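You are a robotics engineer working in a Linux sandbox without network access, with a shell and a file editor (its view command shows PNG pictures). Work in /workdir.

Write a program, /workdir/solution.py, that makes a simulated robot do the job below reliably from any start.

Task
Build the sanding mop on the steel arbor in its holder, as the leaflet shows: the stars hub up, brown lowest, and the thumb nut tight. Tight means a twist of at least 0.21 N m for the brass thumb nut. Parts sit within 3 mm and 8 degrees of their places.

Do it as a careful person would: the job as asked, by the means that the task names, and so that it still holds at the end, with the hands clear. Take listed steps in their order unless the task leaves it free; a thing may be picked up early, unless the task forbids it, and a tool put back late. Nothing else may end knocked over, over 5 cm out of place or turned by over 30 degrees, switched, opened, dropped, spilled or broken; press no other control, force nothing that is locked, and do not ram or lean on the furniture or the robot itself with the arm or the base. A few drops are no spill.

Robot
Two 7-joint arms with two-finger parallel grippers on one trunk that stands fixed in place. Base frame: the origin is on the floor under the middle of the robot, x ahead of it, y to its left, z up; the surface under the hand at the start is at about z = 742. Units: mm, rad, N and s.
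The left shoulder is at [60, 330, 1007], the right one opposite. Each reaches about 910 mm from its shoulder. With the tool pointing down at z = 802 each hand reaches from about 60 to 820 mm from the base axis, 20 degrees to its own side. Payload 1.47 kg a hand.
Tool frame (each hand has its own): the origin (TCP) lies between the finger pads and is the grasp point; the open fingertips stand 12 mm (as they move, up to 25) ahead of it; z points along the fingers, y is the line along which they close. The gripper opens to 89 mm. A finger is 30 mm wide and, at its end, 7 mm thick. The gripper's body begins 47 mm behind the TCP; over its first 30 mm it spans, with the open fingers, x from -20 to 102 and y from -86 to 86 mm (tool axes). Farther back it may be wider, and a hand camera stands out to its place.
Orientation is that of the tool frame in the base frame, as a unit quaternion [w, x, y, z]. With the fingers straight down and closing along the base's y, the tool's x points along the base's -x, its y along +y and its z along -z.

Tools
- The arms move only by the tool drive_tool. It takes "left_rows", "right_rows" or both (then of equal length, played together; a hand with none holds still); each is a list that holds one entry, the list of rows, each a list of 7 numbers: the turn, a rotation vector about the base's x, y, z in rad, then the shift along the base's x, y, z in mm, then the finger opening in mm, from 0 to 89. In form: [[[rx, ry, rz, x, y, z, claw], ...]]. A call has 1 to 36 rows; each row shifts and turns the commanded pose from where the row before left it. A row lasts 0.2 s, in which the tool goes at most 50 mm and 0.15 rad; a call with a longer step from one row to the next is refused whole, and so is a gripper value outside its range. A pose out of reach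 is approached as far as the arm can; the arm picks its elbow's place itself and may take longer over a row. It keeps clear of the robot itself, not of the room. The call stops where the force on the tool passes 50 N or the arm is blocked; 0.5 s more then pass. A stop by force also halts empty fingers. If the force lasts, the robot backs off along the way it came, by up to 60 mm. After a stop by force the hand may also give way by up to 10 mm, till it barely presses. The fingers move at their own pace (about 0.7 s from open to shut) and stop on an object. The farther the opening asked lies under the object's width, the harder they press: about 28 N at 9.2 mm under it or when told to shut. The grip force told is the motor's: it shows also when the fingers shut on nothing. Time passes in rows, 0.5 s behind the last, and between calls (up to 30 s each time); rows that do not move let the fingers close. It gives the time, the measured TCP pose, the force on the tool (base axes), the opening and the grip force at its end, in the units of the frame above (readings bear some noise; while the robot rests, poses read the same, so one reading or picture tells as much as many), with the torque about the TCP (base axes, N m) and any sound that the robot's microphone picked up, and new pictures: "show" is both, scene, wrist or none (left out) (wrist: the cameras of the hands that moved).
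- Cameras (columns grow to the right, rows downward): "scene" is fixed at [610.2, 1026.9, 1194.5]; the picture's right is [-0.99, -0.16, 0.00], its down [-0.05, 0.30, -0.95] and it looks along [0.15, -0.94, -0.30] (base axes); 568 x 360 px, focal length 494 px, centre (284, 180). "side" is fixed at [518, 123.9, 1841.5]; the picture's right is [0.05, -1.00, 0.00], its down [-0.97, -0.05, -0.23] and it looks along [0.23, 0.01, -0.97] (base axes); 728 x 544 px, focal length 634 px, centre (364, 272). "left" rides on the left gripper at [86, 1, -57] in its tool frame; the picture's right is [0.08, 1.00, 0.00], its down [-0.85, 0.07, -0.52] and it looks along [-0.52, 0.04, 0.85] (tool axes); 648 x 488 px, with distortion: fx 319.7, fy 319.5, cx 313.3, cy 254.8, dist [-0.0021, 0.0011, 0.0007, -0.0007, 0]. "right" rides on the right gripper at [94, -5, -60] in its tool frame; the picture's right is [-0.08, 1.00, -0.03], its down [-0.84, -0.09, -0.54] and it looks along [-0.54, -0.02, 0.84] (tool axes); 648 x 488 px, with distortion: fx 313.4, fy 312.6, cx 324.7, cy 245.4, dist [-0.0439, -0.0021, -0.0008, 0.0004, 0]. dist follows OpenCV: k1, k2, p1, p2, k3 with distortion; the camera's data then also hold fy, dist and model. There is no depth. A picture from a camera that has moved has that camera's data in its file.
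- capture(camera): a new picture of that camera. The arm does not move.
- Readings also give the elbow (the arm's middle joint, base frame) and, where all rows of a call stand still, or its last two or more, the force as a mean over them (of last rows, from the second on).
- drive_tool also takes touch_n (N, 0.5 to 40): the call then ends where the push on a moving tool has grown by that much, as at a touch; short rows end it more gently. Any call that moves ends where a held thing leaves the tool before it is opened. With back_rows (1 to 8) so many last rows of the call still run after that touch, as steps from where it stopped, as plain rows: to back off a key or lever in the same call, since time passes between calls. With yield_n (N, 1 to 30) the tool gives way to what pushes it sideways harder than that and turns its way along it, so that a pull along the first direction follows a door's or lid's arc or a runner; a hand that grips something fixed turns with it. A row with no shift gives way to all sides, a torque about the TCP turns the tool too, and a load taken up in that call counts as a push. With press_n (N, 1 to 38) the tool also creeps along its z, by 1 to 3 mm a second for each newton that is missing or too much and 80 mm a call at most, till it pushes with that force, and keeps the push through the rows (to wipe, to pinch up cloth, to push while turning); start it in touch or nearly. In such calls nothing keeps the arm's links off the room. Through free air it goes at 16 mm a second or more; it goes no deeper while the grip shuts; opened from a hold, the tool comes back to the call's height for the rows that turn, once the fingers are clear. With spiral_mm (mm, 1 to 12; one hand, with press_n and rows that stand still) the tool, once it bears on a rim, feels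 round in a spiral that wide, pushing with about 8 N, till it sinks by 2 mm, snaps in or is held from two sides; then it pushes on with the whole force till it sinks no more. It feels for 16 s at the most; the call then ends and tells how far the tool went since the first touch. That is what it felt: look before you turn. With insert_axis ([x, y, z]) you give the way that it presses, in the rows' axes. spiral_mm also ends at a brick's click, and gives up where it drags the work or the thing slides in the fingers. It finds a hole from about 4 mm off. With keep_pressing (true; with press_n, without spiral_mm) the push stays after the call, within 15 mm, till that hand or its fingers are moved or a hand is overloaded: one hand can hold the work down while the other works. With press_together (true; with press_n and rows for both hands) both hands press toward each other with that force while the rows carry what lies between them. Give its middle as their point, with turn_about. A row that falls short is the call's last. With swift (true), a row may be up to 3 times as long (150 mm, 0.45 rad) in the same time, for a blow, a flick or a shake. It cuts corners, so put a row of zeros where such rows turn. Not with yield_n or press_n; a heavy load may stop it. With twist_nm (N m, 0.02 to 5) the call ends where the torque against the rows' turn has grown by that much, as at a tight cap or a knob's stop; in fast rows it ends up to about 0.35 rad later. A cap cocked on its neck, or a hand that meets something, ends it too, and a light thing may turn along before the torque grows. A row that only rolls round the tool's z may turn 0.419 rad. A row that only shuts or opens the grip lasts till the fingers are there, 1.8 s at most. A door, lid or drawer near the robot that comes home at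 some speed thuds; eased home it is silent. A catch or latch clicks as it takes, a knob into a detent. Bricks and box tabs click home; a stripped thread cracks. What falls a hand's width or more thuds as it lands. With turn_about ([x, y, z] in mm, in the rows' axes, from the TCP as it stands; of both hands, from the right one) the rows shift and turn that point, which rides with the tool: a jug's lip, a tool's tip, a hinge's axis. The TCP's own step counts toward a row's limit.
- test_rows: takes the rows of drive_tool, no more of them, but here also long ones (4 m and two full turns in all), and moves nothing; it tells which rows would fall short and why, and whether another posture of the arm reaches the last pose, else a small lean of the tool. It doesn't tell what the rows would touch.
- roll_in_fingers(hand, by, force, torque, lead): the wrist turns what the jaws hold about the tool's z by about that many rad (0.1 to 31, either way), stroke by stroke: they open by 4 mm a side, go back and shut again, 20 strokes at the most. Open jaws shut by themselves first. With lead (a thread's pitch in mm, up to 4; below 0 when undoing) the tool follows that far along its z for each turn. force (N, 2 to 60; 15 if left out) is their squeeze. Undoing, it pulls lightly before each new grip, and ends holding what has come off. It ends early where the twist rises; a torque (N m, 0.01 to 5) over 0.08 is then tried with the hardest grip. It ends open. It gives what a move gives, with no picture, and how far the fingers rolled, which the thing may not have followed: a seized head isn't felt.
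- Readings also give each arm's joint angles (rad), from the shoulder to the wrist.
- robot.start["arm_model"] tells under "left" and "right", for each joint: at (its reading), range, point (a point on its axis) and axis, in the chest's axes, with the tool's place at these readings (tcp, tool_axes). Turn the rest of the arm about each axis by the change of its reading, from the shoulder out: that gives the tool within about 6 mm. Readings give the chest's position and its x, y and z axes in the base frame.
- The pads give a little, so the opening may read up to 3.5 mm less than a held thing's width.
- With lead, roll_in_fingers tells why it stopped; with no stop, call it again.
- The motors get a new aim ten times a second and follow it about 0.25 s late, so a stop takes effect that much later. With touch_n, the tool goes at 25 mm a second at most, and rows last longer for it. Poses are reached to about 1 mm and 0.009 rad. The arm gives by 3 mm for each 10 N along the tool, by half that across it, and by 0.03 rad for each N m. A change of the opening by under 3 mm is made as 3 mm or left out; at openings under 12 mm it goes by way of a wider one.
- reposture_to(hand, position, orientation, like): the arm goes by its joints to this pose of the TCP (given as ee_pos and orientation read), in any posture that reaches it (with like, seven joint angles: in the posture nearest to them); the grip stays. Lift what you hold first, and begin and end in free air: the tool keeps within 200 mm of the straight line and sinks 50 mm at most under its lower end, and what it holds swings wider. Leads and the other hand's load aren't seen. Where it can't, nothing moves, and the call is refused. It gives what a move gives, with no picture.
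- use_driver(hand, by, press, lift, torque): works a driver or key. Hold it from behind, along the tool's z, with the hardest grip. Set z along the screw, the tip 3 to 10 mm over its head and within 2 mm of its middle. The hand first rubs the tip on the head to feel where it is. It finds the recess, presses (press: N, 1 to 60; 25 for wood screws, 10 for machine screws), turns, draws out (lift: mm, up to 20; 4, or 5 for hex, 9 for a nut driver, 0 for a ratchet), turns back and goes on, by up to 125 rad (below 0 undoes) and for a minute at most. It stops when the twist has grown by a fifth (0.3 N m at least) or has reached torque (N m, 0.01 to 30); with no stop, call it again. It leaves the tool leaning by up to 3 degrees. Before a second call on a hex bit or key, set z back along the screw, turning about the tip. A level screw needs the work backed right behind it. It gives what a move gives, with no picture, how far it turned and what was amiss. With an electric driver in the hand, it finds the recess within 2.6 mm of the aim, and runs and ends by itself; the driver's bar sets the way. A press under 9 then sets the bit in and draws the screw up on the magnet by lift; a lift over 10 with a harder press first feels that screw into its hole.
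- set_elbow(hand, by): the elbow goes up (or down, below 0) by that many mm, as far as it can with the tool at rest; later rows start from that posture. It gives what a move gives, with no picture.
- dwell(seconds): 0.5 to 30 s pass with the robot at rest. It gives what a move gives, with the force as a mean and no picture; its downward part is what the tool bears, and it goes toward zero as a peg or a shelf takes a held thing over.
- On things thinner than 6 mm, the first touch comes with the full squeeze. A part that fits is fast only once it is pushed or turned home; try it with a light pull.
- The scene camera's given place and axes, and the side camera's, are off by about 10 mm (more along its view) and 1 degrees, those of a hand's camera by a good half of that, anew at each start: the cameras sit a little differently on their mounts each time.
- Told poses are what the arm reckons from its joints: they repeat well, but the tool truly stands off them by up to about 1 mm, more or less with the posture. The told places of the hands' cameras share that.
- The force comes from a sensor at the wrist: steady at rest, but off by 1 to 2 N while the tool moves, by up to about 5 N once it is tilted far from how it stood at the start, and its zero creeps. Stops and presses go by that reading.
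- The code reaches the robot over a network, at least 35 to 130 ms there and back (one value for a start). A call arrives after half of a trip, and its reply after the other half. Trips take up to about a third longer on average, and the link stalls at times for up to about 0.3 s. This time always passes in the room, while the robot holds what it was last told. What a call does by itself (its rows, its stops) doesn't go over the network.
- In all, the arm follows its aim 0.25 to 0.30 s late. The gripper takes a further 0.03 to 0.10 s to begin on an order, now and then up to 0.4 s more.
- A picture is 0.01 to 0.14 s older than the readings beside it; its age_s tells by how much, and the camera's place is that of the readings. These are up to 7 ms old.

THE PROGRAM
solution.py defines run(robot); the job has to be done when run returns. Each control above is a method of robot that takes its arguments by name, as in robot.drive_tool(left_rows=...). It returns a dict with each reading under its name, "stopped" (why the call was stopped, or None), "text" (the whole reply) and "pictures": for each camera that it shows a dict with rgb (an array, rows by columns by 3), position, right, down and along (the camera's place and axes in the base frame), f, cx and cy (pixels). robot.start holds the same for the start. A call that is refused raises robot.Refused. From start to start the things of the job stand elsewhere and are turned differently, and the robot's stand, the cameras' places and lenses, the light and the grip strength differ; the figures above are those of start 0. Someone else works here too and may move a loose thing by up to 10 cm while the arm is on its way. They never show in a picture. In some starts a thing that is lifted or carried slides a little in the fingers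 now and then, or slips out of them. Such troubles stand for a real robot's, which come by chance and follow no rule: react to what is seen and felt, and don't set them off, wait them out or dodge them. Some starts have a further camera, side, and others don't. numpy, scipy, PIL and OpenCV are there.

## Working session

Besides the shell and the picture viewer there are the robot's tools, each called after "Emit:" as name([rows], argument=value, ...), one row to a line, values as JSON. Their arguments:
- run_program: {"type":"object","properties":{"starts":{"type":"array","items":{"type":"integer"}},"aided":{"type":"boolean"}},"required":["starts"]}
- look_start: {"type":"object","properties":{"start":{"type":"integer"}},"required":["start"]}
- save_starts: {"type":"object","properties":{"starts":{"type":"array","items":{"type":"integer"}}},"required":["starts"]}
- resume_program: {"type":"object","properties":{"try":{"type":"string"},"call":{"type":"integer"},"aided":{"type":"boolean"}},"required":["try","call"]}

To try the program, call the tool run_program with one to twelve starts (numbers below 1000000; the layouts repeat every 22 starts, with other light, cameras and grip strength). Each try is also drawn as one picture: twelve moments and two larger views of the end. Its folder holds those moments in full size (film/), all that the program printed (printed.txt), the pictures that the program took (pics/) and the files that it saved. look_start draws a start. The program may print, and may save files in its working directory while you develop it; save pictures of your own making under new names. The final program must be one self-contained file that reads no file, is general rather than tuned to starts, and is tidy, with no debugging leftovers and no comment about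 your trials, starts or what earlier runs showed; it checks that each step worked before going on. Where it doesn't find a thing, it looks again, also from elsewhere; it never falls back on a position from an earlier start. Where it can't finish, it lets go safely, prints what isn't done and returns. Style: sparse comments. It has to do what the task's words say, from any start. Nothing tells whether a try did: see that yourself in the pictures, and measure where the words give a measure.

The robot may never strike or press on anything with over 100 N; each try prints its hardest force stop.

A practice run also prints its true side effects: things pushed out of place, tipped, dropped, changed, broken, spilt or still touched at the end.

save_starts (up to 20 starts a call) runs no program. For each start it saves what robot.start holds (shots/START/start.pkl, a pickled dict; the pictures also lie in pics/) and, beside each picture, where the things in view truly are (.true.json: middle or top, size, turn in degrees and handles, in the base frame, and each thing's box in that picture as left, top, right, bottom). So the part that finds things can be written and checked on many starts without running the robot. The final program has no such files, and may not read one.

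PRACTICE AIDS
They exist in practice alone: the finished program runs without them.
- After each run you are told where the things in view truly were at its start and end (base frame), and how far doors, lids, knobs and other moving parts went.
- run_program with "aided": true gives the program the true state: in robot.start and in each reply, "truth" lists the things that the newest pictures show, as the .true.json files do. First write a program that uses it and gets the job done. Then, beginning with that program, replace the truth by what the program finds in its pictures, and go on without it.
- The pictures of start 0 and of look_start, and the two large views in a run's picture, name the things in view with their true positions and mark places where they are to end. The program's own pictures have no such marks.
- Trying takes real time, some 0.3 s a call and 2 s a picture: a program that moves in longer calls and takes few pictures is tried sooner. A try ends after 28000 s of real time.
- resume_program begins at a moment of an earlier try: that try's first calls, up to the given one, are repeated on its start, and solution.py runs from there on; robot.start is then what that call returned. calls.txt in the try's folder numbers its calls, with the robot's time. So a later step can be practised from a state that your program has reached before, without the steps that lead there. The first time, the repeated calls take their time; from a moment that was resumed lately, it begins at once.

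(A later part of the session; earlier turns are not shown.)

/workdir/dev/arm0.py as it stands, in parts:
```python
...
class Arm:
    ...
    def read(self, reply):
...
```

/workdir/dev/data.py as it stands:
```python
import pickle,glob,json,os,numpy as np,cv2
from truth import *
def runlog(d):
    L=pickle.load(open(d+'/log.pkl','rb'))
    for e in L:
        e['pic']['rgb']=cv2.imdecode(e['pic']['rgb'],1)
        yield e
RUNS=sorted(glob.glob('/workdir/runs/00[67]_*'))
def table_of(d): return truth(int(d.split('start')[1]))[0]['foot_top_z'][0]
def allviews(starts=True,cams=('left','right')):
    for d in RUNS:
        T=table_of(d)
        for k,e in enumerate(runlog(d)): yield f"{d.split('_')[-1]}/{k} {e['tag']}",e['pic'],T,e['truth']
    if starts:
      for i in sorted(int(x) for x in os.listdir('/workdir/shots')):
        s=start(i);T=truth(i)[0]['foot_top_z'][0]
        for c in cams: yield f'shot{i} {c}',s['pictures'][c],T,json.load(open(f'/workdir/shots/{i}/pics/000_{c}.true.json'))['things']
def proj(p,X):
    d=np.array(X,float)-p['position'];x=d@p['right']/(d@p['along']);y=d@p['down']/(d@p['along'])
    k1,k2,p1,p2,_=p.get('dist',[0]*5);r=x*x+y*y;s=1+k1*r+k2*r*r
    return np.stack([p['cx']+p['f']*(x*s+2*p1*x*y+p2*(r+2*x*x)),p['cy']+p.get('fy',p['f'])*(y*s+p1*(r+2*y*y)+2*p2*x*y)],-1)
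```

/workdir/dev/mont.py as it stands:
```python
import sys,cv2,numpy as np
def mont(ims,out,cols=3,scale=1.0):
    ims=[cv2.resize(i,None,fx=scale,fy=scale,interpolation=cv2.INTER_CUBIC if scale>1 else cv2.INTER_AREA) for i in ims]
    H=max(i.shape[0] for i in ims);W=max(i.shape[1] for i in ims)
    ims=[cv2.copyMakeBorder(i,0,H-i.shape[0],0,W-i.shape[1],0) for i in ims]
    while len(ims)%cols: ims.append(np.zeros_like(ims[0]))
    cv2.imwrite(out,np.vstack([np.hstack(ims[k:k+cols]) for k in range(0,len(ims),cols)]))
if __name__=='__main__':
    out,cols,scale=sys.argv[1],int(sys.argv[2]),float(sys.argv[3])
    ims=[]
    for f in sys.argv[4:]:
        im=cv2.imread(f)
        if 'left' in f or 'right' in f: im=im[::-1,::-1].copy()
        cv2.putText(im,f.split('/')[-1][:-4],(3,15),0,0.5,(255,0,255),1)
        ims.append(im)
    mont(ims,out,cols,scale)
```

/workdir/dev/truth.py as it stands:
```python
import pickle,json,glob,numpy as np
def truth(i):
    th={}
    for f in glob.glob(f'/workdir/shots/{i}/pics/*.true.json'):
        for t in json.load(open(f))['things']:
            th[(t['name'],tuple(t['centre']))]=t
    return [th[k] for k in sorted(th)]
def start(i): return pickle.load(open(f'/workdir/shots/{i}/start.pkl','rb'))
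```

View /tmp/a.png

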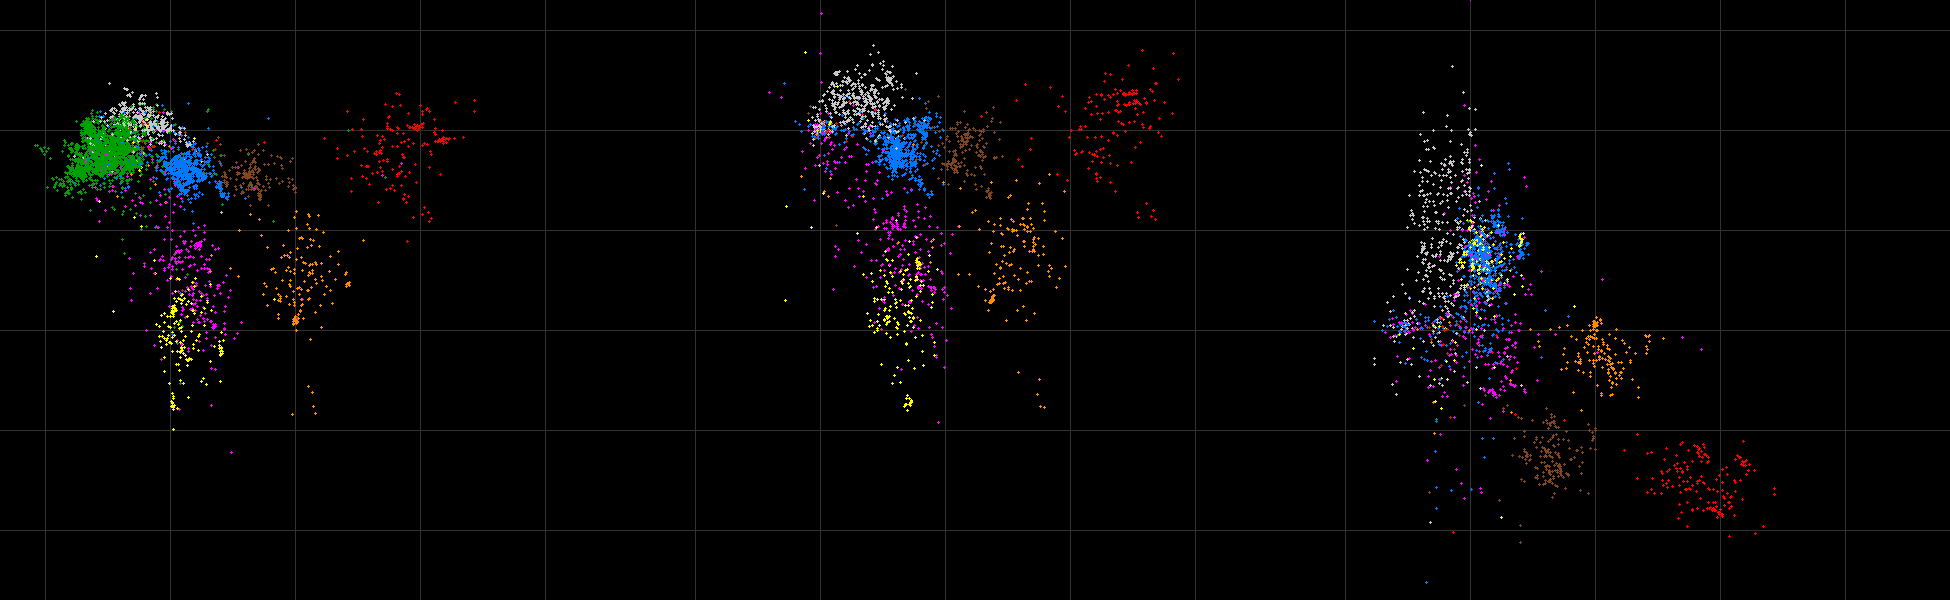

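View /tmp/b.png

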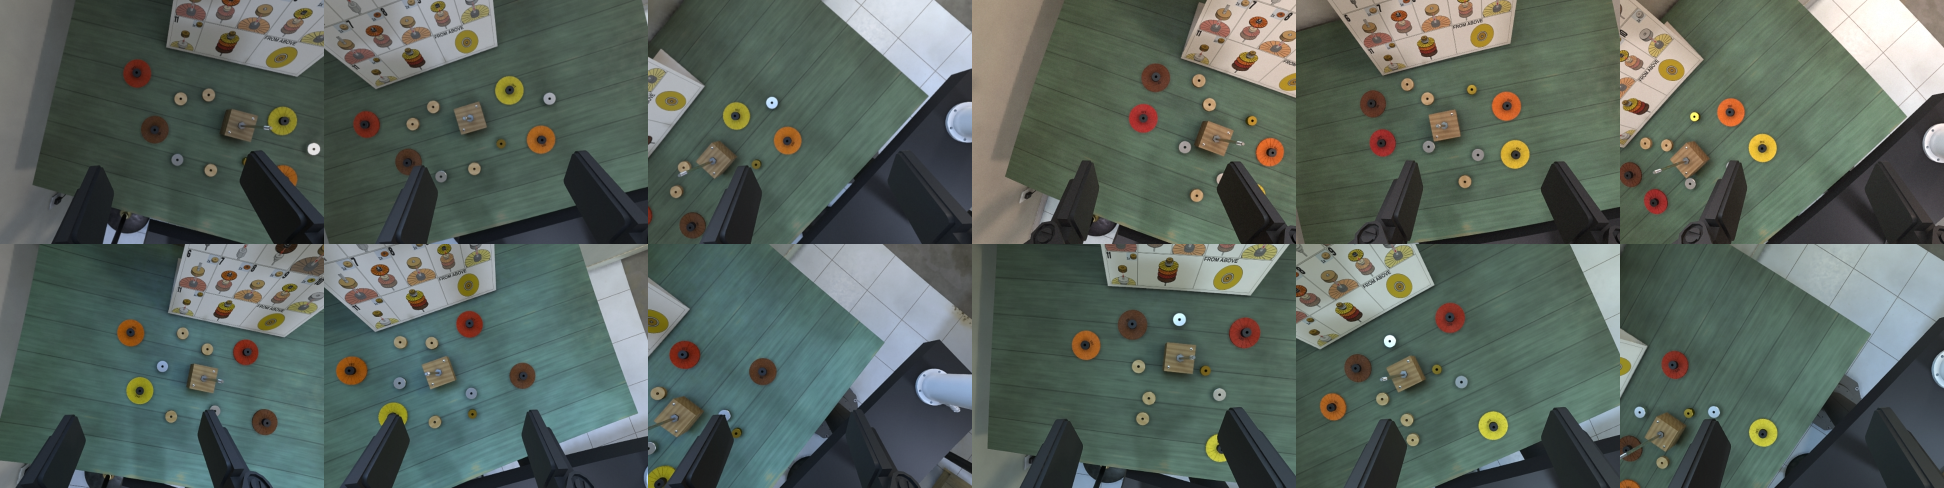

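```bash
cd /workdir; mkdir -p src; cat > src/a_head.py <<'E'
"""Builds the sanding mop on its arbor and tightens the thumb nut. Units: mm, rad, N, s."""
import math
from collections import namedtuple

import cv2
import numpy as np
from scipy.optimize import least_squares
from scipy.spatial.transform import Rotation as Rot

# width: across the wall that the jaws take; foot: where that wall begins above the part's underside.
Shape = namedtuple("Shape", "radius height width foot")
STARS = ("brown star", "red star", "orange star", "yellow star")
SHAPES = {"flange": Shape(19, 10, 38, 0), "spacer": Shape(20, 9, 40, 0), "nut": Shape(15, 12, 30, 0),
          **{star: Shape(45, 13, 27, 3) for star in STARS}}
ORDER = ("flange", "brown star", "spacer", "red star", "spacer", "orange star", "spacer", "yellow star",
         "flange", "nut")
HOLDER_HALF, HOLDER_TOP, COLLAR_TOP, ARBOR_TOP, ARBOR_RADIUS, BORE_RADIUS = 40, 40, 43, 157, 4.0, 4.4
SHOULDERS = {"left": np.array([60.0, 330.0, 1007.0]), "right": np.array([60.0, -330.0, 1007.0])}
E
cat > src/b_vision.py <<'E'


def ring(count):
    angles = np.arange(count) * 2 * math.pi / count
    return np.stack([np.cos(angles), np.sin(angles)], 1)


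def at_height(xy, z):
    xy = np.asarray(xy, float)
    return np.concatenate([xy, np.broadcast_to(z, xy.shape[:-1])[..., None]], -1)


def apart(a, b):
    return math.hypot(a[0] - b[0], a[1] - b[1])


class View:
    """A hand camera's picture in log colours: warm (red over green), blue (blue over green) and light."""

    def __init__(self, picture, hand, mounts):
        self.hand, self.mounts = hand, mounts
        red, green, blue = cv2.split(np.log(np.asarray(picture["rgb"], np.float32) + 6))
        self.image = cv2.merge([red - green, blue - green, (red + green) / 2])
        self.told_place = np.array(picture["position"], float)
        self.told_axes = np.stack([picture["right"], picture["down"], picture["along"]], 1).astype(float)
        self.lens = np.array([[picture["f"], 0, picture["cx"]],
                              [0, picture.get("fy", picture["f"]), picture["cy"]], [0, 0, 1]])
        self.dist = np.array(picture.get("dist", np.zeros(5)), float)

    def pose(self):
        mount = self.mounts[self.hand]
        return self.told_place + self.told_axes @ mount[:3], self.told_axes @ cv2.Rodrigues(mount[3:])[0]

    def project(self, points):
        place, axes = self.pose()
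        x, y, z = np.moveaxis((points - place) @ axes, -1, 0)
        x, y = x / np.maximum(z, 1), y / np.maximum(z, 1)
        k1, k2, p1, p2, k3 = self.dist
        r = x * x + y * y
        gain = 1 + r * (k1 + r * (k2 + r * k3))
        bent = np.stack([x * gain + 2 * p1 * x * y + p2 * (r + 2 * x * x),
                         y * gain + p1 * (r + 2 * y * y) + 2 * p2 * x * y], -1)
        pixels = bent * self.lens.diagonal()[:2] + self.lens[:2, 2]
        return np.where(((z > 1) & (r < 3))[..., None], pixels, -9.0)

    def sample(self, points):
        pixels = self.project(points).astype(np.float32)
        return cv2.remap(self.image, pixels, None, cv2.INTER_LINEAR, borderValue=(math.nan,) * 3)

    def plan(self, centre, z, half, step):
        """The level plane at z as seen from above, and the place of each of its pixels."""
        ticks = np.arange(-half, half + step / 2, step)
        places = np.stack(np.meshgrid(ticks, ticks, indexing="ij"), -1) + centre[:2]
        return self.sample(at_height(places, z)), places

    def ray(self, point):
        place, axes = self.pose()
        return (point - place) @ axes

    def meet(self, ray, z):
        place, axes = self.pose()
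        way = axes @ ray
        return (place + way * (z - place[2]) / way[2])[:2]

    def slant(self, xy, z):
        """How far a point seems to shift on a level plane for each mm that it stands above it."""
        place = self.pose()[0]
        return (xy - place[:2]) / (place[2] - z)

    def grain(self, xy, z):
        return np.linalg.norm(at_height(xy, z) - self.pose()[0]) / self.lens[0, 0]


Circle = namedtuple("Circle", "xy radius cover inside outside")
Sighting = namedtuple("Sighting", "kind xy height ray view")
SPOKES = ring(48)


def fit_circle(view, xy, z, radius, slack, contrast, wall=0.0):
    """Fits the outline of a level disc, or of a cylinder of height wall whose middle is at z."""
    blur = max(0.6 * view.grain(xy, z), 0.35)
    gap = max(2, round(blur / 0.25))
    bulge = np.abs(SPOKES @ view.slant(xy, z)) * wall / 2
    offsets = np.arange(-round(4 * slack) - gap, round(4 * slack) + gap + 1) * 0.25
    design = np.c_[SPOKES, np.ones(len(SPOKES))]
    for _ in range(3):
        reach = (radius + bulge)[:, None] + offsets
        strip = view.sample(at_height(xy + SPOKES[:, None] * reach[..., None], z))
        step = np.nan_to_num(strip[:, :-2 * gap] - strip[:, 2 * gap:])
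        edge = cv2.GaussianBlur(contrast(step), (0, 0), gap / 2, sigmaY=0.6)
        best = edge.argmax(1)
        found, strength = offsets[gap:-gap][best], edge.max(1)
        trust = (best > 0) & (best < edge.shape[1] - 1) & (strength > max(0.04, 0.3 * np.median(strength)))
        if trust.sum() < 12:
            return None
        fit = np.array([0, 0, np.median(found[trust])])
        for scale in (6, 3, 2, 1, 1):
            weight = trust / (1 + ((found - design @ fit) / (scale * blur)) ** 2)
            fit = np.linalg.lstsq(design * weight[:, None], found * weight, rcond=None)[0]
        if np.linalg.norm(fit[:2]) > 2 * slack:
            return None
        xy = xy + fit[:2]
    good = trust & (np.abs(found - design @ fit) < 0.4 + blur)
    if good.sum() < 12:
        return None
    reach = np.stack([0.68 * (radius + 0 * bulge), radius + bulge + 8], 1)[good]
    inside, outside = np.ma.median(np.ma.masked_invalid(
        view.sample(at_height(xy + SPOKES[good, None] * reach[..., None], z))), 0).filled(math.nan)
    return Circle(xy, radius + fit[2], good.mean(), inside, outside)


def darker(step):
    return -step[..., 2]


def warmer(step):
    return step[..., 0]


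def cooler(step):
    return -step[..., 0] + 0.3 * step[..., 1] - 0.2 * step[..., 2]


def different(step):
    return np.linalg.norm(step * np.float32([1, 0.6, 0.4]), axis=-1)


def table_colour(image):
    pixels = image[::3, ::3].reshape(-1, 3)
    pixels = pixels[np.isfinite(pixels[:, 0])]
    green = -pixels[:, 0] - pixels[:, 1]
    return np.median(pixels[green >= np.percentile(green, 60)], 0)


def annulus(inner, outer, half, step):
    ticks = np.arange(-math.ceil(half / step), math.ceil(half / step) + 1) * step
    r = np.hypot(*np.meshgrid(ticks, ticks))
    mask = ((r >= inner) & (r <= outer)).astype(np.float32)
    return mask / mask.sum()


def peaks(score, least, window, most):
    top = cv2.dilate(score, np.ones((window, window), np.uint8))
    found = np.argwhere((score == top) & (score > least))
    return sorted(map(tuple, found), key=lambda cell: -score[cell])[:most]
E
cat > /tmp/a.py <<'E'
import sys,time; sys.path.insert(0,'/workdir/dev')
from data import *
from mont import mont
exec(open('/workdir/src/a_head.py').read()+open('/workdir/src/b_vision.py').read())
M={'left':np.zeros(6),'right':np.zeros(6)}
ims=[];n=0
for name,p,T,tr in allviews():
    n+=1
    if ('hover' in name and n%3==0 and len(ims)<16) or ('shot' in name and n%11==0 and len(ims)<36):
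        v=View(p,'left',M); t=table_colour(v.image); d=cv2.GaussianBlur(v.image,(0,0),2)-t
        a=p['rgb'][:,:,::-1]
        ims+= [a,cv2.applyColorMap(np.clip((d[...,0]+0.6*np.maximum(d[...,1],-0.1))*255/0.4,0,255).astype('u1'),cv2.COLORMAP_TURBO)]
mont(ims,'/tmp/a.png',8,0.36)
ims=[]
for d in RUNS[:4]:
    e=[e for e in runlog(d) if e['tag']=='arbor'][2]; v=View(e['pic'],'left',M); T=table_of(d)
    im,_=v.plan(e['pos'],T+40,60,0.25); im=np.nan_to_num(np.exp(im[...,2])*1.4).clip(0,255).astype('u1'); im[::40]=255;im[:,::40]=255; ims.append(im)
mont(ims,'/tmp/b.png',4,0.7)
E
python3 /tmp/a.py
```

```text
(no output)
```

View /tmp/a.png

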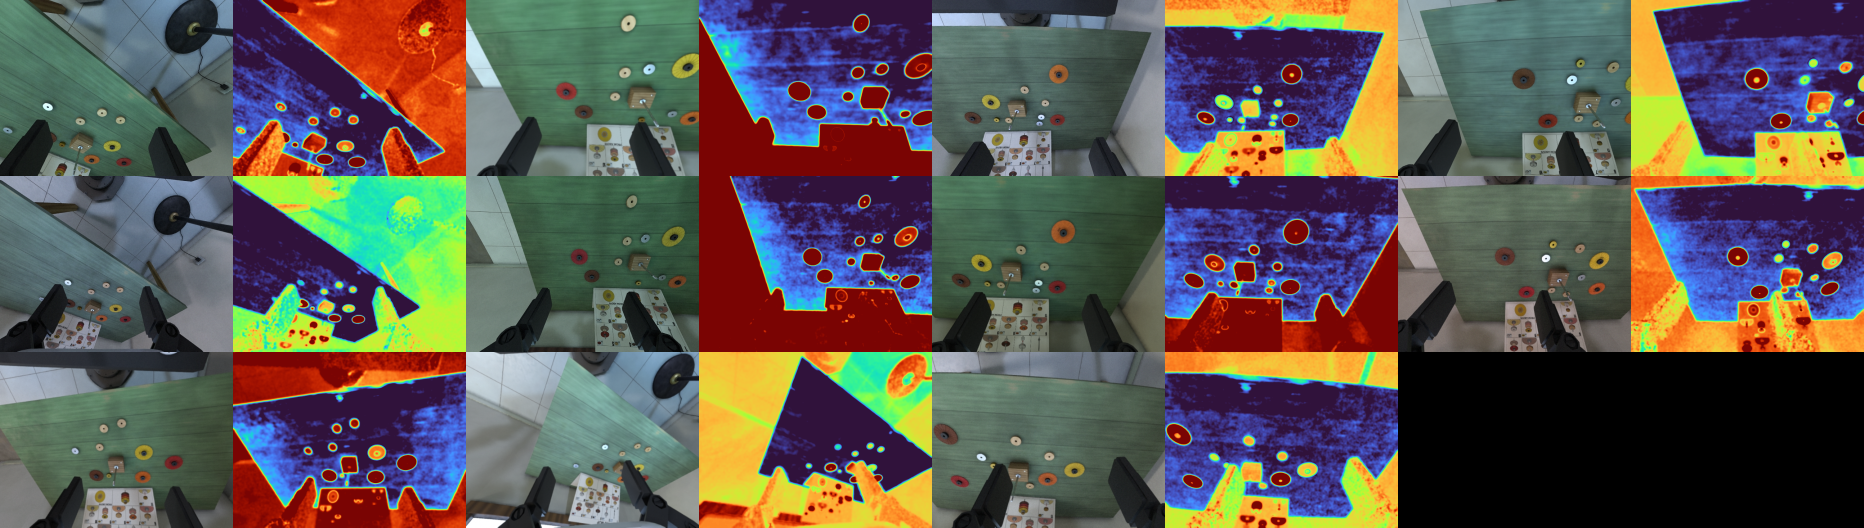

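View /tmp/b.png

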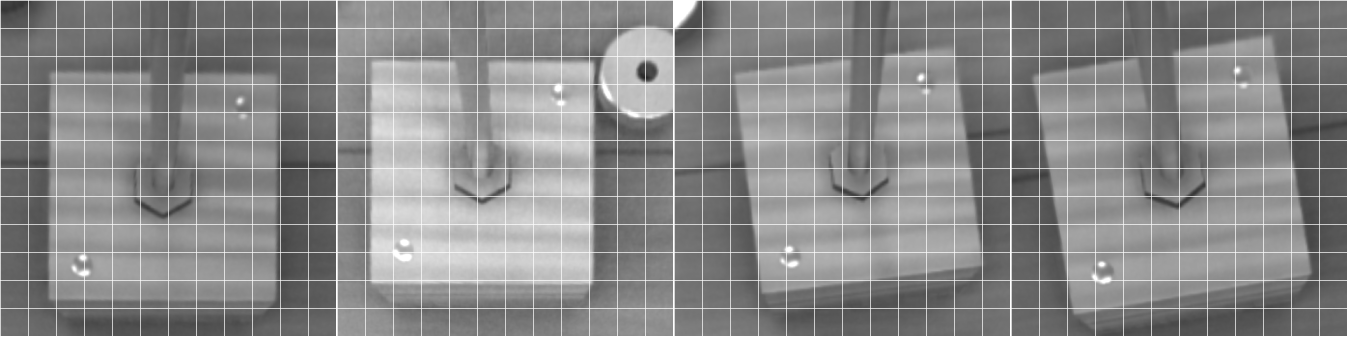

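```bash
cd /workdir; cat > /tmp/a.py <<'E'
import sys,time; sys.path.insert(0,'/workdir/dev')
from data import *
exec(open('/workdir/src/a_head.py').read()+open('/workdir/src/b_vision.py').read())
M={'left':np.zeros(6),'right':np.zeros(6)}
out=[];vis=[]
t0=time.time()
for name,p,T,tr in allviews():
    if any(w in name for w in ('grip','held','low','on ','rolled')): continue
    v=View(p,'left',M); tc=table_colour(v.image)
    place=v.pose()[0]; h=place[2]-T
    im,pl=v.plan(place,T+10,min(1.3*h,520),1.5)
    im=np.where(np.isfinite(im),im,tc)
    hs=cv2.filter2D(im[...,2],-1,annulus(7,13,14,1.5)-annulus(0,3.3,14,1.5))
    tint=im[...,0]-tc[0]+0.6*np.maximum(im[...,1]-tc[1],-0.1)
    ts=cv2.filter2D(tint,-1,annulus(7,13,31,1.5)-annulus(25,31,31,1.5))
    ss=cv2.filter2D(im[...,0],-1,annulus(19,40,60,1.5)-0.4*annulus(0,11,60,1.5)-0.6*annulus(51,60,60,1.5))
    tr=[t for t in tr if t['foot_top_z'][0]<T+2 and t['size'][0]<100]
    def lab(xy,star):
        for t in tr:
            if apart(t['centre'],xy)<22 and ('star' in t['name'])==star: return t['name'].split()[0],tuple(t['centre'])
        return None,None
    for t in tr:
        px=v.project(at_height(t['centre'][:2]+SPOKES*(t['size'][0]/2+8),T+5))
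        if apart(t['centre'],place)<min(1.3*h,520)-30 and (px>0).all() and (px<[647,487]).all(): vis.append((name,t['name'].split()[0],tuple(t['centre'])))
    for c in peaks(np.where(ts>0.04,hs,0),0.12,15,14):
        hole=fit_circle(v,pl[c],T+10,BORE_RADIUS,2.2,darker)
        if hole is None: continue
        rim=fit_circle(v,hole.xy,T+10,17.5,5,different)
        if rim is None: continue
        out.append((name,False,*lab(hole.xy,False),hole,rim,tc,v.grain(hole.xy,T)))
    for c in peaks(ss,0.1,41,7):
        rim=fit_circle(v,pl[c]-0*v.slant(pl[c],T),T+1.5,45,10,warmer,3)
        if rim is None: continue
        hub=fit_circle(v,rim.xy,T+8,13.5,3,cooler,10)
        if hub is None: continue
        out.append((name,True,*lab(rim.xy,True),hub,rim,tc,v.grain(hub.xy,T)))
print(time.time()-t0)
pickle.dump(([(*o[:4],tuple(o[4]),tuple(o[5]),*o[6:]) for o in out],vis),open('/tmp/det.pkl','wb'))
E
python3 /tmp/a.py; cat > /tmp/b.py <<'E'
import pickle,numpy as np
np.set_printoptions(precision=2,suppress=True,linewidth=200)
out,vis=pickle.load(open('/tmp/det.pkl','rb'))
got={(o[0],o[3]) for o in out}
print('cols: holeR holeCov rimR rimCov off | in-out(3) | out-table(3) | hole-in light')
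for k in ['metal','wooden','brass','brown','red','orange','yellow',(None,False),(None,True)]:
    S=[o for o in out if o[2]==k or (o[2],o[1])==k]
    F=np.array([[o[4][1],o[4][2],o[5][1],o[5][2],np.linalg.norm(o[4][0]-o[5][0]),*(o[5][3]-o[5][4]),*(o[5][4]-o[6]),(o[4][3]-o[5][3])[2]] for o in S])
    V=[v for v in vis if v[1]==k]
    print(k,len(S),'recall',sum((v[0],v[2]) in got for v in V),len(V)); print(np.nanpercentile(F,[1,5,50,95,99],axis=0))
E
python3 /tmp/b.py
```

```text
36.44501352310181
cols: holeR holeCov rimR rimCov off | in-out(3) | out-table(3) | hole-in light
metal 242 recall 204 310
[[ 0.84  0.28 17.16  0.34  0.06  0.03 -0.07 -0.19 -0.06 -0.   -0.34 -2.35]
 [ 1.91  0.33 18.55  0.6   0.18  0.06 -0.    0.32 -0.03  0.01 -0.31 -1.96]
 [ 3.41  1.   19.14  1.    0.71  0.19  0.14  0.67 -0.    0.03 -0.12 -1.23]
 [ 4.18  1.   20.17  1.    1.94  0.3   0.28  1.1   0.03  0.1   0.03 -0.41]
 [ 4.92  1.   20.62  1.    5.83  0.35  0.33  1.17  0.18  0.15  0.1  -0.12]]
wooden 462 recall 374 471
[[ 1.7   0.27 16.74  0.27  0.04  0.03 -0.32 -0.14 -0.03 -0.06 -0.49 -1.87]
 [ 2.62  0.35 19.66  0.62  0.14  0.25 -0.25  0.44 -0.02 -0.01 -0.26 -1.63]
 [ 3.45  1.   20.32  0.97  0.51  0.32 -0.12  0.64  0.01  0.02 -0.13 -0.86]
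 [ 4.14  1.   21.34  1.    1.34  0.44  0.03  0.76  0.06  0.06  0.04 -0.42]
 [ 4.39  1.   21.56  1.    7.    0.47  0.07  0.81  0.21  0.1   0.11 -0.19]]
brass 160 recall 119 179
[[ 1.51  0.28 13.81  0.25  0.17  0.09 -1.29 -0.72 -0.05 -0.09 -0.29 -2.32]
 [ 2.75  0.42 14.51  0.29  0.28  0.16 -1.03 -0.51 -0.02  0.   -0.22 -1.9 ]
 [ 3.68  1.   15.18  0.88  1.16  0.36 -0.66  0.27  0.01  0.02 -0.03 -1.25]
 [ 4.88  1.   17.37  1.   10.13  0.49 -0.26  0.84  0.06  0.06  0.09 -0.13]
 [ 5.28  1.   18.93  1.   11.69  0.53  0.07  1.    0.2   0.08  0.15  0.02]]
brown 142 recall 103 104
[[11.67  0.43 42.25  0.48  0.03  0.5  -0.33 -0.48 -0.01 -0.01 -0.19 -0.61]
 [11.82  0.54 42.64  0.61  0.07  0.52 -0.31 -0.44 -0.01 -0.   -0.15 -0.48]
 [12.46  0.96 44.34  1.    0.42  0.59 -0.13 -0.29  0.01  0.02 -0.02 -0.22]
 [13.48  1.   46.55  1.    1.45  0.69  0.01 -0.15  0.04  0.05  0.14 -0.04]
 [13.84  1.   47.97  1.    1.66  0.72  0.06 -0.14  0.06  0.07  0.18  0.06]]
red 114 recall 86 91
[[11.35  0.34 42.85  0.44  0.06  1.02 -0.45 -0.35 -0.02 -0.02 -0.17 -1.11]
 [11.58  0.39 43.33  0.5   0.12  1.09 -0.41 -0.3  -0.01 -0.01 -0.15 -0.62]
 [12.24  0.66 44.84  1.    0.63  1.22  0.03 -0.15  0.02  0.01 -0.01 -0.36]
 [13.41  1.   46.76  1.    1.99  1.35  0.25  0.    0.04  0.06  0.15 -0.22]
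 [14.08  1.   47.73  1.    3.41  1.42  0.37  0.02  0.04  0.06  0.19  0.  ]]
orange 75 recall 58 93
[[11.4   0.27 44.31  0.5   0.05  0.65 -1.36  0.16 -0.02 -0.01 -0.19 -1.12]
 [11.5   0.35 44.8   0.56  0.09  0.68 -0.97  0.18 -0.01 -0.   -0.14 -1.02]
 [11.8   0.71 45.78  1.    0.38  0.77 -0.76  0.38  0.02  0.01 -0.01 -0.82]
 [12.46  1.   47.83  1.    2.01  0.9  -0.47  0.49  0.04  0.05  0.12 -0.62]
 [12.85  1.   49.03  1.    2.75  0.97 -0.41  0.51  0.05  0.06  0.15 -0.54]]
yellow 98 recall 69 102
[[11.32  0.27 44.41  0.5   0.09  0.22 -1.41  0.38 -0.03 -0.02 -0.13 -1.35]
 [11.44  0.38 44.65  0.67  0.14  0.22 -1.37  0.41 -0.03 -0.01 -0.11 -1.3 ]
 [11.8   0.73 45.79  1.    0.38  0.31 -0.95  0.6  -0.    0.01 -0.01 -1.17]
 [12.75  1.   47.7   1.    1.21  0.41 -0.66  0.7   0.02  0.05  0.12 -0.94]
 [13.49  1.   48.21  1.    1.79  0.46 -0.64  0.72  0.03  0.08  0.15 -0.83]]
(None, False) 635 recall 0 0
[[ 2.78  0.27 13.17  0.25  0.35 -0.26 -0.69 -1.36 -0.03 -0.99 -1.3  -1.87]
 [ 3.14  0.31 14.11  0.25  0.7  -0.09 -0.38 -1.17 -0.01 -0.88 -1.14 -1.59]
 [ 4.21  0.54 16.66  0.33  3.66  0.06  0.02 -0.17  0.18  0.02 -0.13 -0.36]
 [ 5.48  0.88 19.98  0.71 10.59  0.38  0.8   0.51  0.82  0.27  0.58  0.03]
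 [ 5.91  1.   20.72  0.98 12.96  0.69  1.19  0.87  1.08  0.33  0.69  0.17]]
(None, True) 69 recall 0 0
[[11.32  0.25 38.9   0.25  0.13  0.17 -0.61 -1.    0.   -0.02 -0.49 -0.58]
 [11.45  0.3  42.3   0.25  0.46  0.24 -0.27 -0.85  0.01 -0.   -0.33 -0.21]
 [12.68  0.52 48.05  0.31  2.    0.34 -0.1   0.3   0.03  0.04 -0.13  0.51]
 [13.35  0.8  51.27  1.    5.13  0.76  0.    0.63  0.27  0.09  0.58  0.73]
 [14.41  0.86 52.78  1.    5.95  1.02  0.08  0.67  0.32  0.16  0.65  0.82]]
```

```bash
cd /workdir && ls -la . dev src runs && cat src/a_head.py src/b_vision.py
```

```text
.:
total 40
drwxr-xr-x  8 agent agent 4096 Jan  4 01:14 .
drwxr-xr-x 22 root  root  4096 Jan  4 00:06 ..
drwxr-xr-x  2 agent agent 4096 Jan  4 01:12 dev
drwxr-xr-x  2 agent agent 4096 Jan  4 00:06 pics
drwxr-xr-x 11 agent agent 4096 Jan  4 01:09 runs
drwxr-xr-x 62 agent agent 4096 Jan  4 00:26 shots
-rw-r--r--  1 agent agent 7804 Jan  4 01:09 solution.py
drwxr-xr-x  2 agent agent 4096 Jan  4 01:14 src
drwxr-xr-x  3 agent agent 4096 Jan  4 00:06 start0

dev:
total 44
drwxr-xr-x 2 agent agent 4096 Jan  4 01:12 .
drwxr-xr-x 8 agent agent 4096 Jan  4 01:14 ..
-rw-r--r-- 1 agent agent 3814 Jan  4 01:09 arm0.py
-rw-r--r-- 1 agent agent 1627 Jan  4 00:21 base.py
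-rw-r--r-- 1 agent agent 1099 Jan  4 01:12 data.py
-rw-r--r-- 1 agent agent 1460 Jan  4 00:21 e1.py
-rw-r--r-- 1 agent agent 2628 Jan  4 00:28 e2.py
-rw-r--r-- 1 agent agent 3634 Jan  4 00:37 e3.py
-rw-r--r-- 1 agent agent 3990 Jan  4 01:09 e4.py
-rw-r--r-- 1 agent agent  821 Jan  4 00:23 mont.py
-rw-r--r-- 1 agent agent  336 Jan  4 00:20 truth.py

runs:
total 44
drwxr-xr-x 11 agent agent 4096 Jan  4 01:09 .
drwxr-xr-x  8 agent agent 4096 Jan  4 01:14 ..
drwxr-xr-x  4 agent agent 4096 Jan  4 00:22 003_start2
drwxr-xr-x  4 agent agent 4096 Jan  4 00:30 005_start2
drwxr-xr-x  4 agent agent 4096 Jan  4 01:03 006_start3
drwxr-xr-x  4 agent agent 4096 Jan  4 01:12 007_start13
drwxr-xr-x  4 agent agent 4096 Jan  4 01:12 007_start16
drwxr-xr-x  4 agent agent 4096 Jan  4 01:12 007_start28
drwxr-xr-x  4 agent agent 4096 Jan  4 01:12 007_start29
drwxr-xr-x  4 agent agent 4096 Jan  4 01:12 007_start5
drwxr-xr-x  4 agent agent 4096 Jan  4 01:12 007_start9

src:
total 20
drwxr-xr-x 2 agent agent 4096 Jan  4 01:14 .
drwxr-xr-x 8 agent agent 4096 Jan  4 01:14 ..
-rw-r--r-- 1 agent agent  979 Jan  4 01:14 a_head.py
-rw-r--r-- 1 agent agent 5869 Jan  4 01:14 b_vision.py
"""Builds the sanding mop on its arbor and tightens the thumb nut. Units: mm, rad, N, s."""
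import math
from collections import namedtuple

import cv2
import numpy as np
from scipy.optimize import least_squares
from scipy.spatial.transform import Rotation as Rot

# width: across the wall that the jaws take; foot: where that wall begins above the part's underside.
Shape = namedtuple("Shape", "radius height width foot")
STARS = ("brown star", "red star", "orange star", "yellow star")
SHAPES = {"flange": Shape(19, 10, 38, 0), "spacer": Shape(20, 9, 40, 0), "nut": Shape(15, 12, 30, 0),
          **{star: Shape(45, 13, 27, 3) for star in STARS}}
ORDER = ("flange", "brown star", "spacer", "red star", "spacer", "orange star", "spacer", "yellow star",
         "flange", "nut")
HOLDER_HALF, HOLDER_TOP, COLLAR_TOP, ARBOR_TOP, ARBOR_RADIUS, BORE_RADIUS = 40, 40, 43, 157, 4.0, 4.4
SHOULDERS = {"left": np.array([60.0, 330.0, 1007.0]), "right": np.array([60.0, -330.0, 1007.0])}


def ring(count):
    angles = np.arange(count) * 2 * math.pi / count
    return np.stack([np.cos(angles), np.sin(angles)], 1)


def at_height(xy, z):
    xy = np.asarray(xy, float)
    return np.concatenate([xy, np.broadcast_to(z, xy.shape[:-1])[..., None]], -1)


def apart(a, b):
    return math.hypot(a[0] - b[0], a[1] - b[1])


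class View:
    """A hand camera's picture in log colours: warm (red over green), blue (blue over green) and light."""

    def __init__(self, picture, hand, mounts):
        self.hand, self.mounts = hand, mounts
        red, green, blue = cv2.split(np.log(np.asarray(picture["rgb"], np.float32) + 6))
        self.image = cv2.merge([red - green, blue - green, (red + green) / 2])
        self.told_place = np.array(picture["position"], float)
        self.told_axes = np.stack([picture["right"], picture["down"], picture["along"]], 1).astype(float)
        self.lens = np.array([[picture["f"], 0, picture["cx"]],
                              [0, picture.get("fy", picture["f"]), picture["cy"]], [0, 0, 1]])
        self.dist = np.array(picture.get("dist", np.zeros(5)), float)

    def pose(self):
        mount = self.mounts[self.hand]
        return self.told_place + self.told_axes @ mount[:3], self.told_axes @ cv2.Rodrigues(mount[3:])[0]

    def project(self, points):
        place, axes = self.pose()
        x, y, z = np.moveaxis((points - place) @ axes, -1, 0)
        x, y = x / np.maximum(z, 1), y / np.maximum(z, 1)
        k1, k2, p1, p2, k3 = self.dist
        r = x * x + y * y
        gain = 1 + r * (k1 + r * (k2 + r * k3))
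        bent = np.stack([x * gain + 2 * p1 * x * y + p2 * (r + 2 * x * x),
                         y * gain + p1 * (r + 2 * y * y) + 2 * p2 * x * y], -1)
        pixels = bent * self.lens.diagonal()[:2] + self.lens[:2, 2]
        return np.where(((z > 1) & (r < 3))[..., None], pixels, -9.0)

    def sample(self, points):
        pixels = self.project(points).astype(np.float32)
        return cv2.remap(self.image, pixels, None, cv2.INTER_LINEAR, borderValue=(math.nan,) * 3)

    def plan(self, centre, z, half, step):
        """The level plane at z as seen from above, and the place of each of its pixels."""
        ticks = np.arange(-half, half + step / 2, step)
        places = np.stack(np.meshgrid(ticks, ticks, indexing="ij"), -1) + centre[:2]
        return self.sample(at_height(places, z)), places

    def ray(self, point):
        place, axes = self.pose()
        return (point - place) @ axes

    def meet(self, ray, z):
        place, axes = self.pose()
        way = axes @ ray
        return (place + way * (z - place[2]) / way[2])[:2]

    def slant(self, xy, z):
        """How far a point seems to shift on a level plane for each mm that it stands above it."""
        place = self.pose()[0]
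        return (xy - place[:2]) / (place[2] - z)

    def grain(self, xy, z):
        return np.linalg.norm(at_height(xy, z) - self.pose()[0]) / self.lens[0, 0]


Circle = namedtuple("Circle", "xy radius cover inside outside")
Sighting = namedtuple("Sighting", "kind xy height ray view")
SPOKES = ring(48)


def fit_circle(view, xy, z, radius, slack, contrast, wall=0.0):
    """Fits the outline of a level disc, or of a cylinder of height wall whose middle is at z."""
    blur = max(0.6 * view.grain(xy, z), 0.35)
    gap = max(2, round(blur / 0.25))
    bulge = np.abs(SPOKES @ view.slant(xy, z)) * wall / 2
    offsets = np.arange(-round(4 * slack) - gap, round(4 * slack) + gap + 1) * 0.25
    design = np.c_[SPOKES, np.ones(len(SPOKES))]
    for _ in range(3):
        reach = (radius + bulge)[:, None] + offsets
        strip = view.sample(at_height(xy + SPOKES[:, None] * reach[..., None], z))
        step = np.nan_to_num(strip[:, :-2 * gap] - strip[:, 2 * gap:])
        edge = cv2.GaussianBlur(contrast(step), (0, 0), gap / 2, sigmaY=0.6)
        best = edge.argmax(1)
        found, strength = offsets[gap:-gap][best], edge.max(1)
        trust = (best > 0) & (best < edge.shape[1] - 1) & (strength > max(0.04, 0.3 * np.median(strength)))
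        if trust.sum() < 12:
            return None
        fit = np.array([0, 0, np.median(found[trust])])
        for scale in (6, 3, 2, 1, 1):
            weight = trust / (1 + ((found - design @ fit) / (scale * blur)) ** 2)
            fit = np.linalg.lstsq(design * weight[:, None], found * weight, rcond=None)[0]
        if np.linalg.norm(fit[:2]) > 2 * slack:
            return None
        xy = xy + fit[:2]
    good = trust & (np.abs(found - design @ fit) < 0.4 + blur)
    if good.sum() < 12:
        return None
    reach = np.stack([0.68 * (radius + 0 * bulge), radius + bulge + 8], 1)[good]
    inside, outside = np.ma.median(np.ma.masked_invalid(
        view.sample(at_height(xy + SPOKES[good, None] * reach[..., None], z))), 0).filled(math.nan)
    return Circle(xy, radius + fit[2], good.mean(), inside, outside)


def darker(step):
    return -step[..., 2]


def warmer(step):
    return step[..., 0]


def cooler(step):
    return -step[..., 0] + 0.3 * step[..., 1] - 0.2 * step[..., 2]


def different(step):
    return np.linalg.norm(step * np.float32([1, 0.6, 0.4]), axis=-1)


def table_colour(image):
    pixels = image[::3, ::3].reshape(-1, 3)
    pixels = pixels[np.isfinite(pixels[:, 0])]
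    green = -pixels[:, 0] - pixels[:, 1]
    return np.median(pixels[green >= np.percentile(green, 60)], 0)


def annulus(inner, outer, half, step):
    ticks = np.arange(-math.ceil(half / step), math.ceil(half / step) + 1) * step
    r = np.hypot(*np.meshgrid(ticks, ticks))
    mask = ((r >= inner) & (r <= outer)).astype(np.float32)
    return mask / mask.sum()


def peaks(score, least, window, most):
    top = cv2.dilate(score, np.ones((window, window), np.uint8))
    found = np.argwhere((score == top) & (score > least))
    return sorted(map(tuple, found), key=lambda cell: -score[cell])[:most]
```

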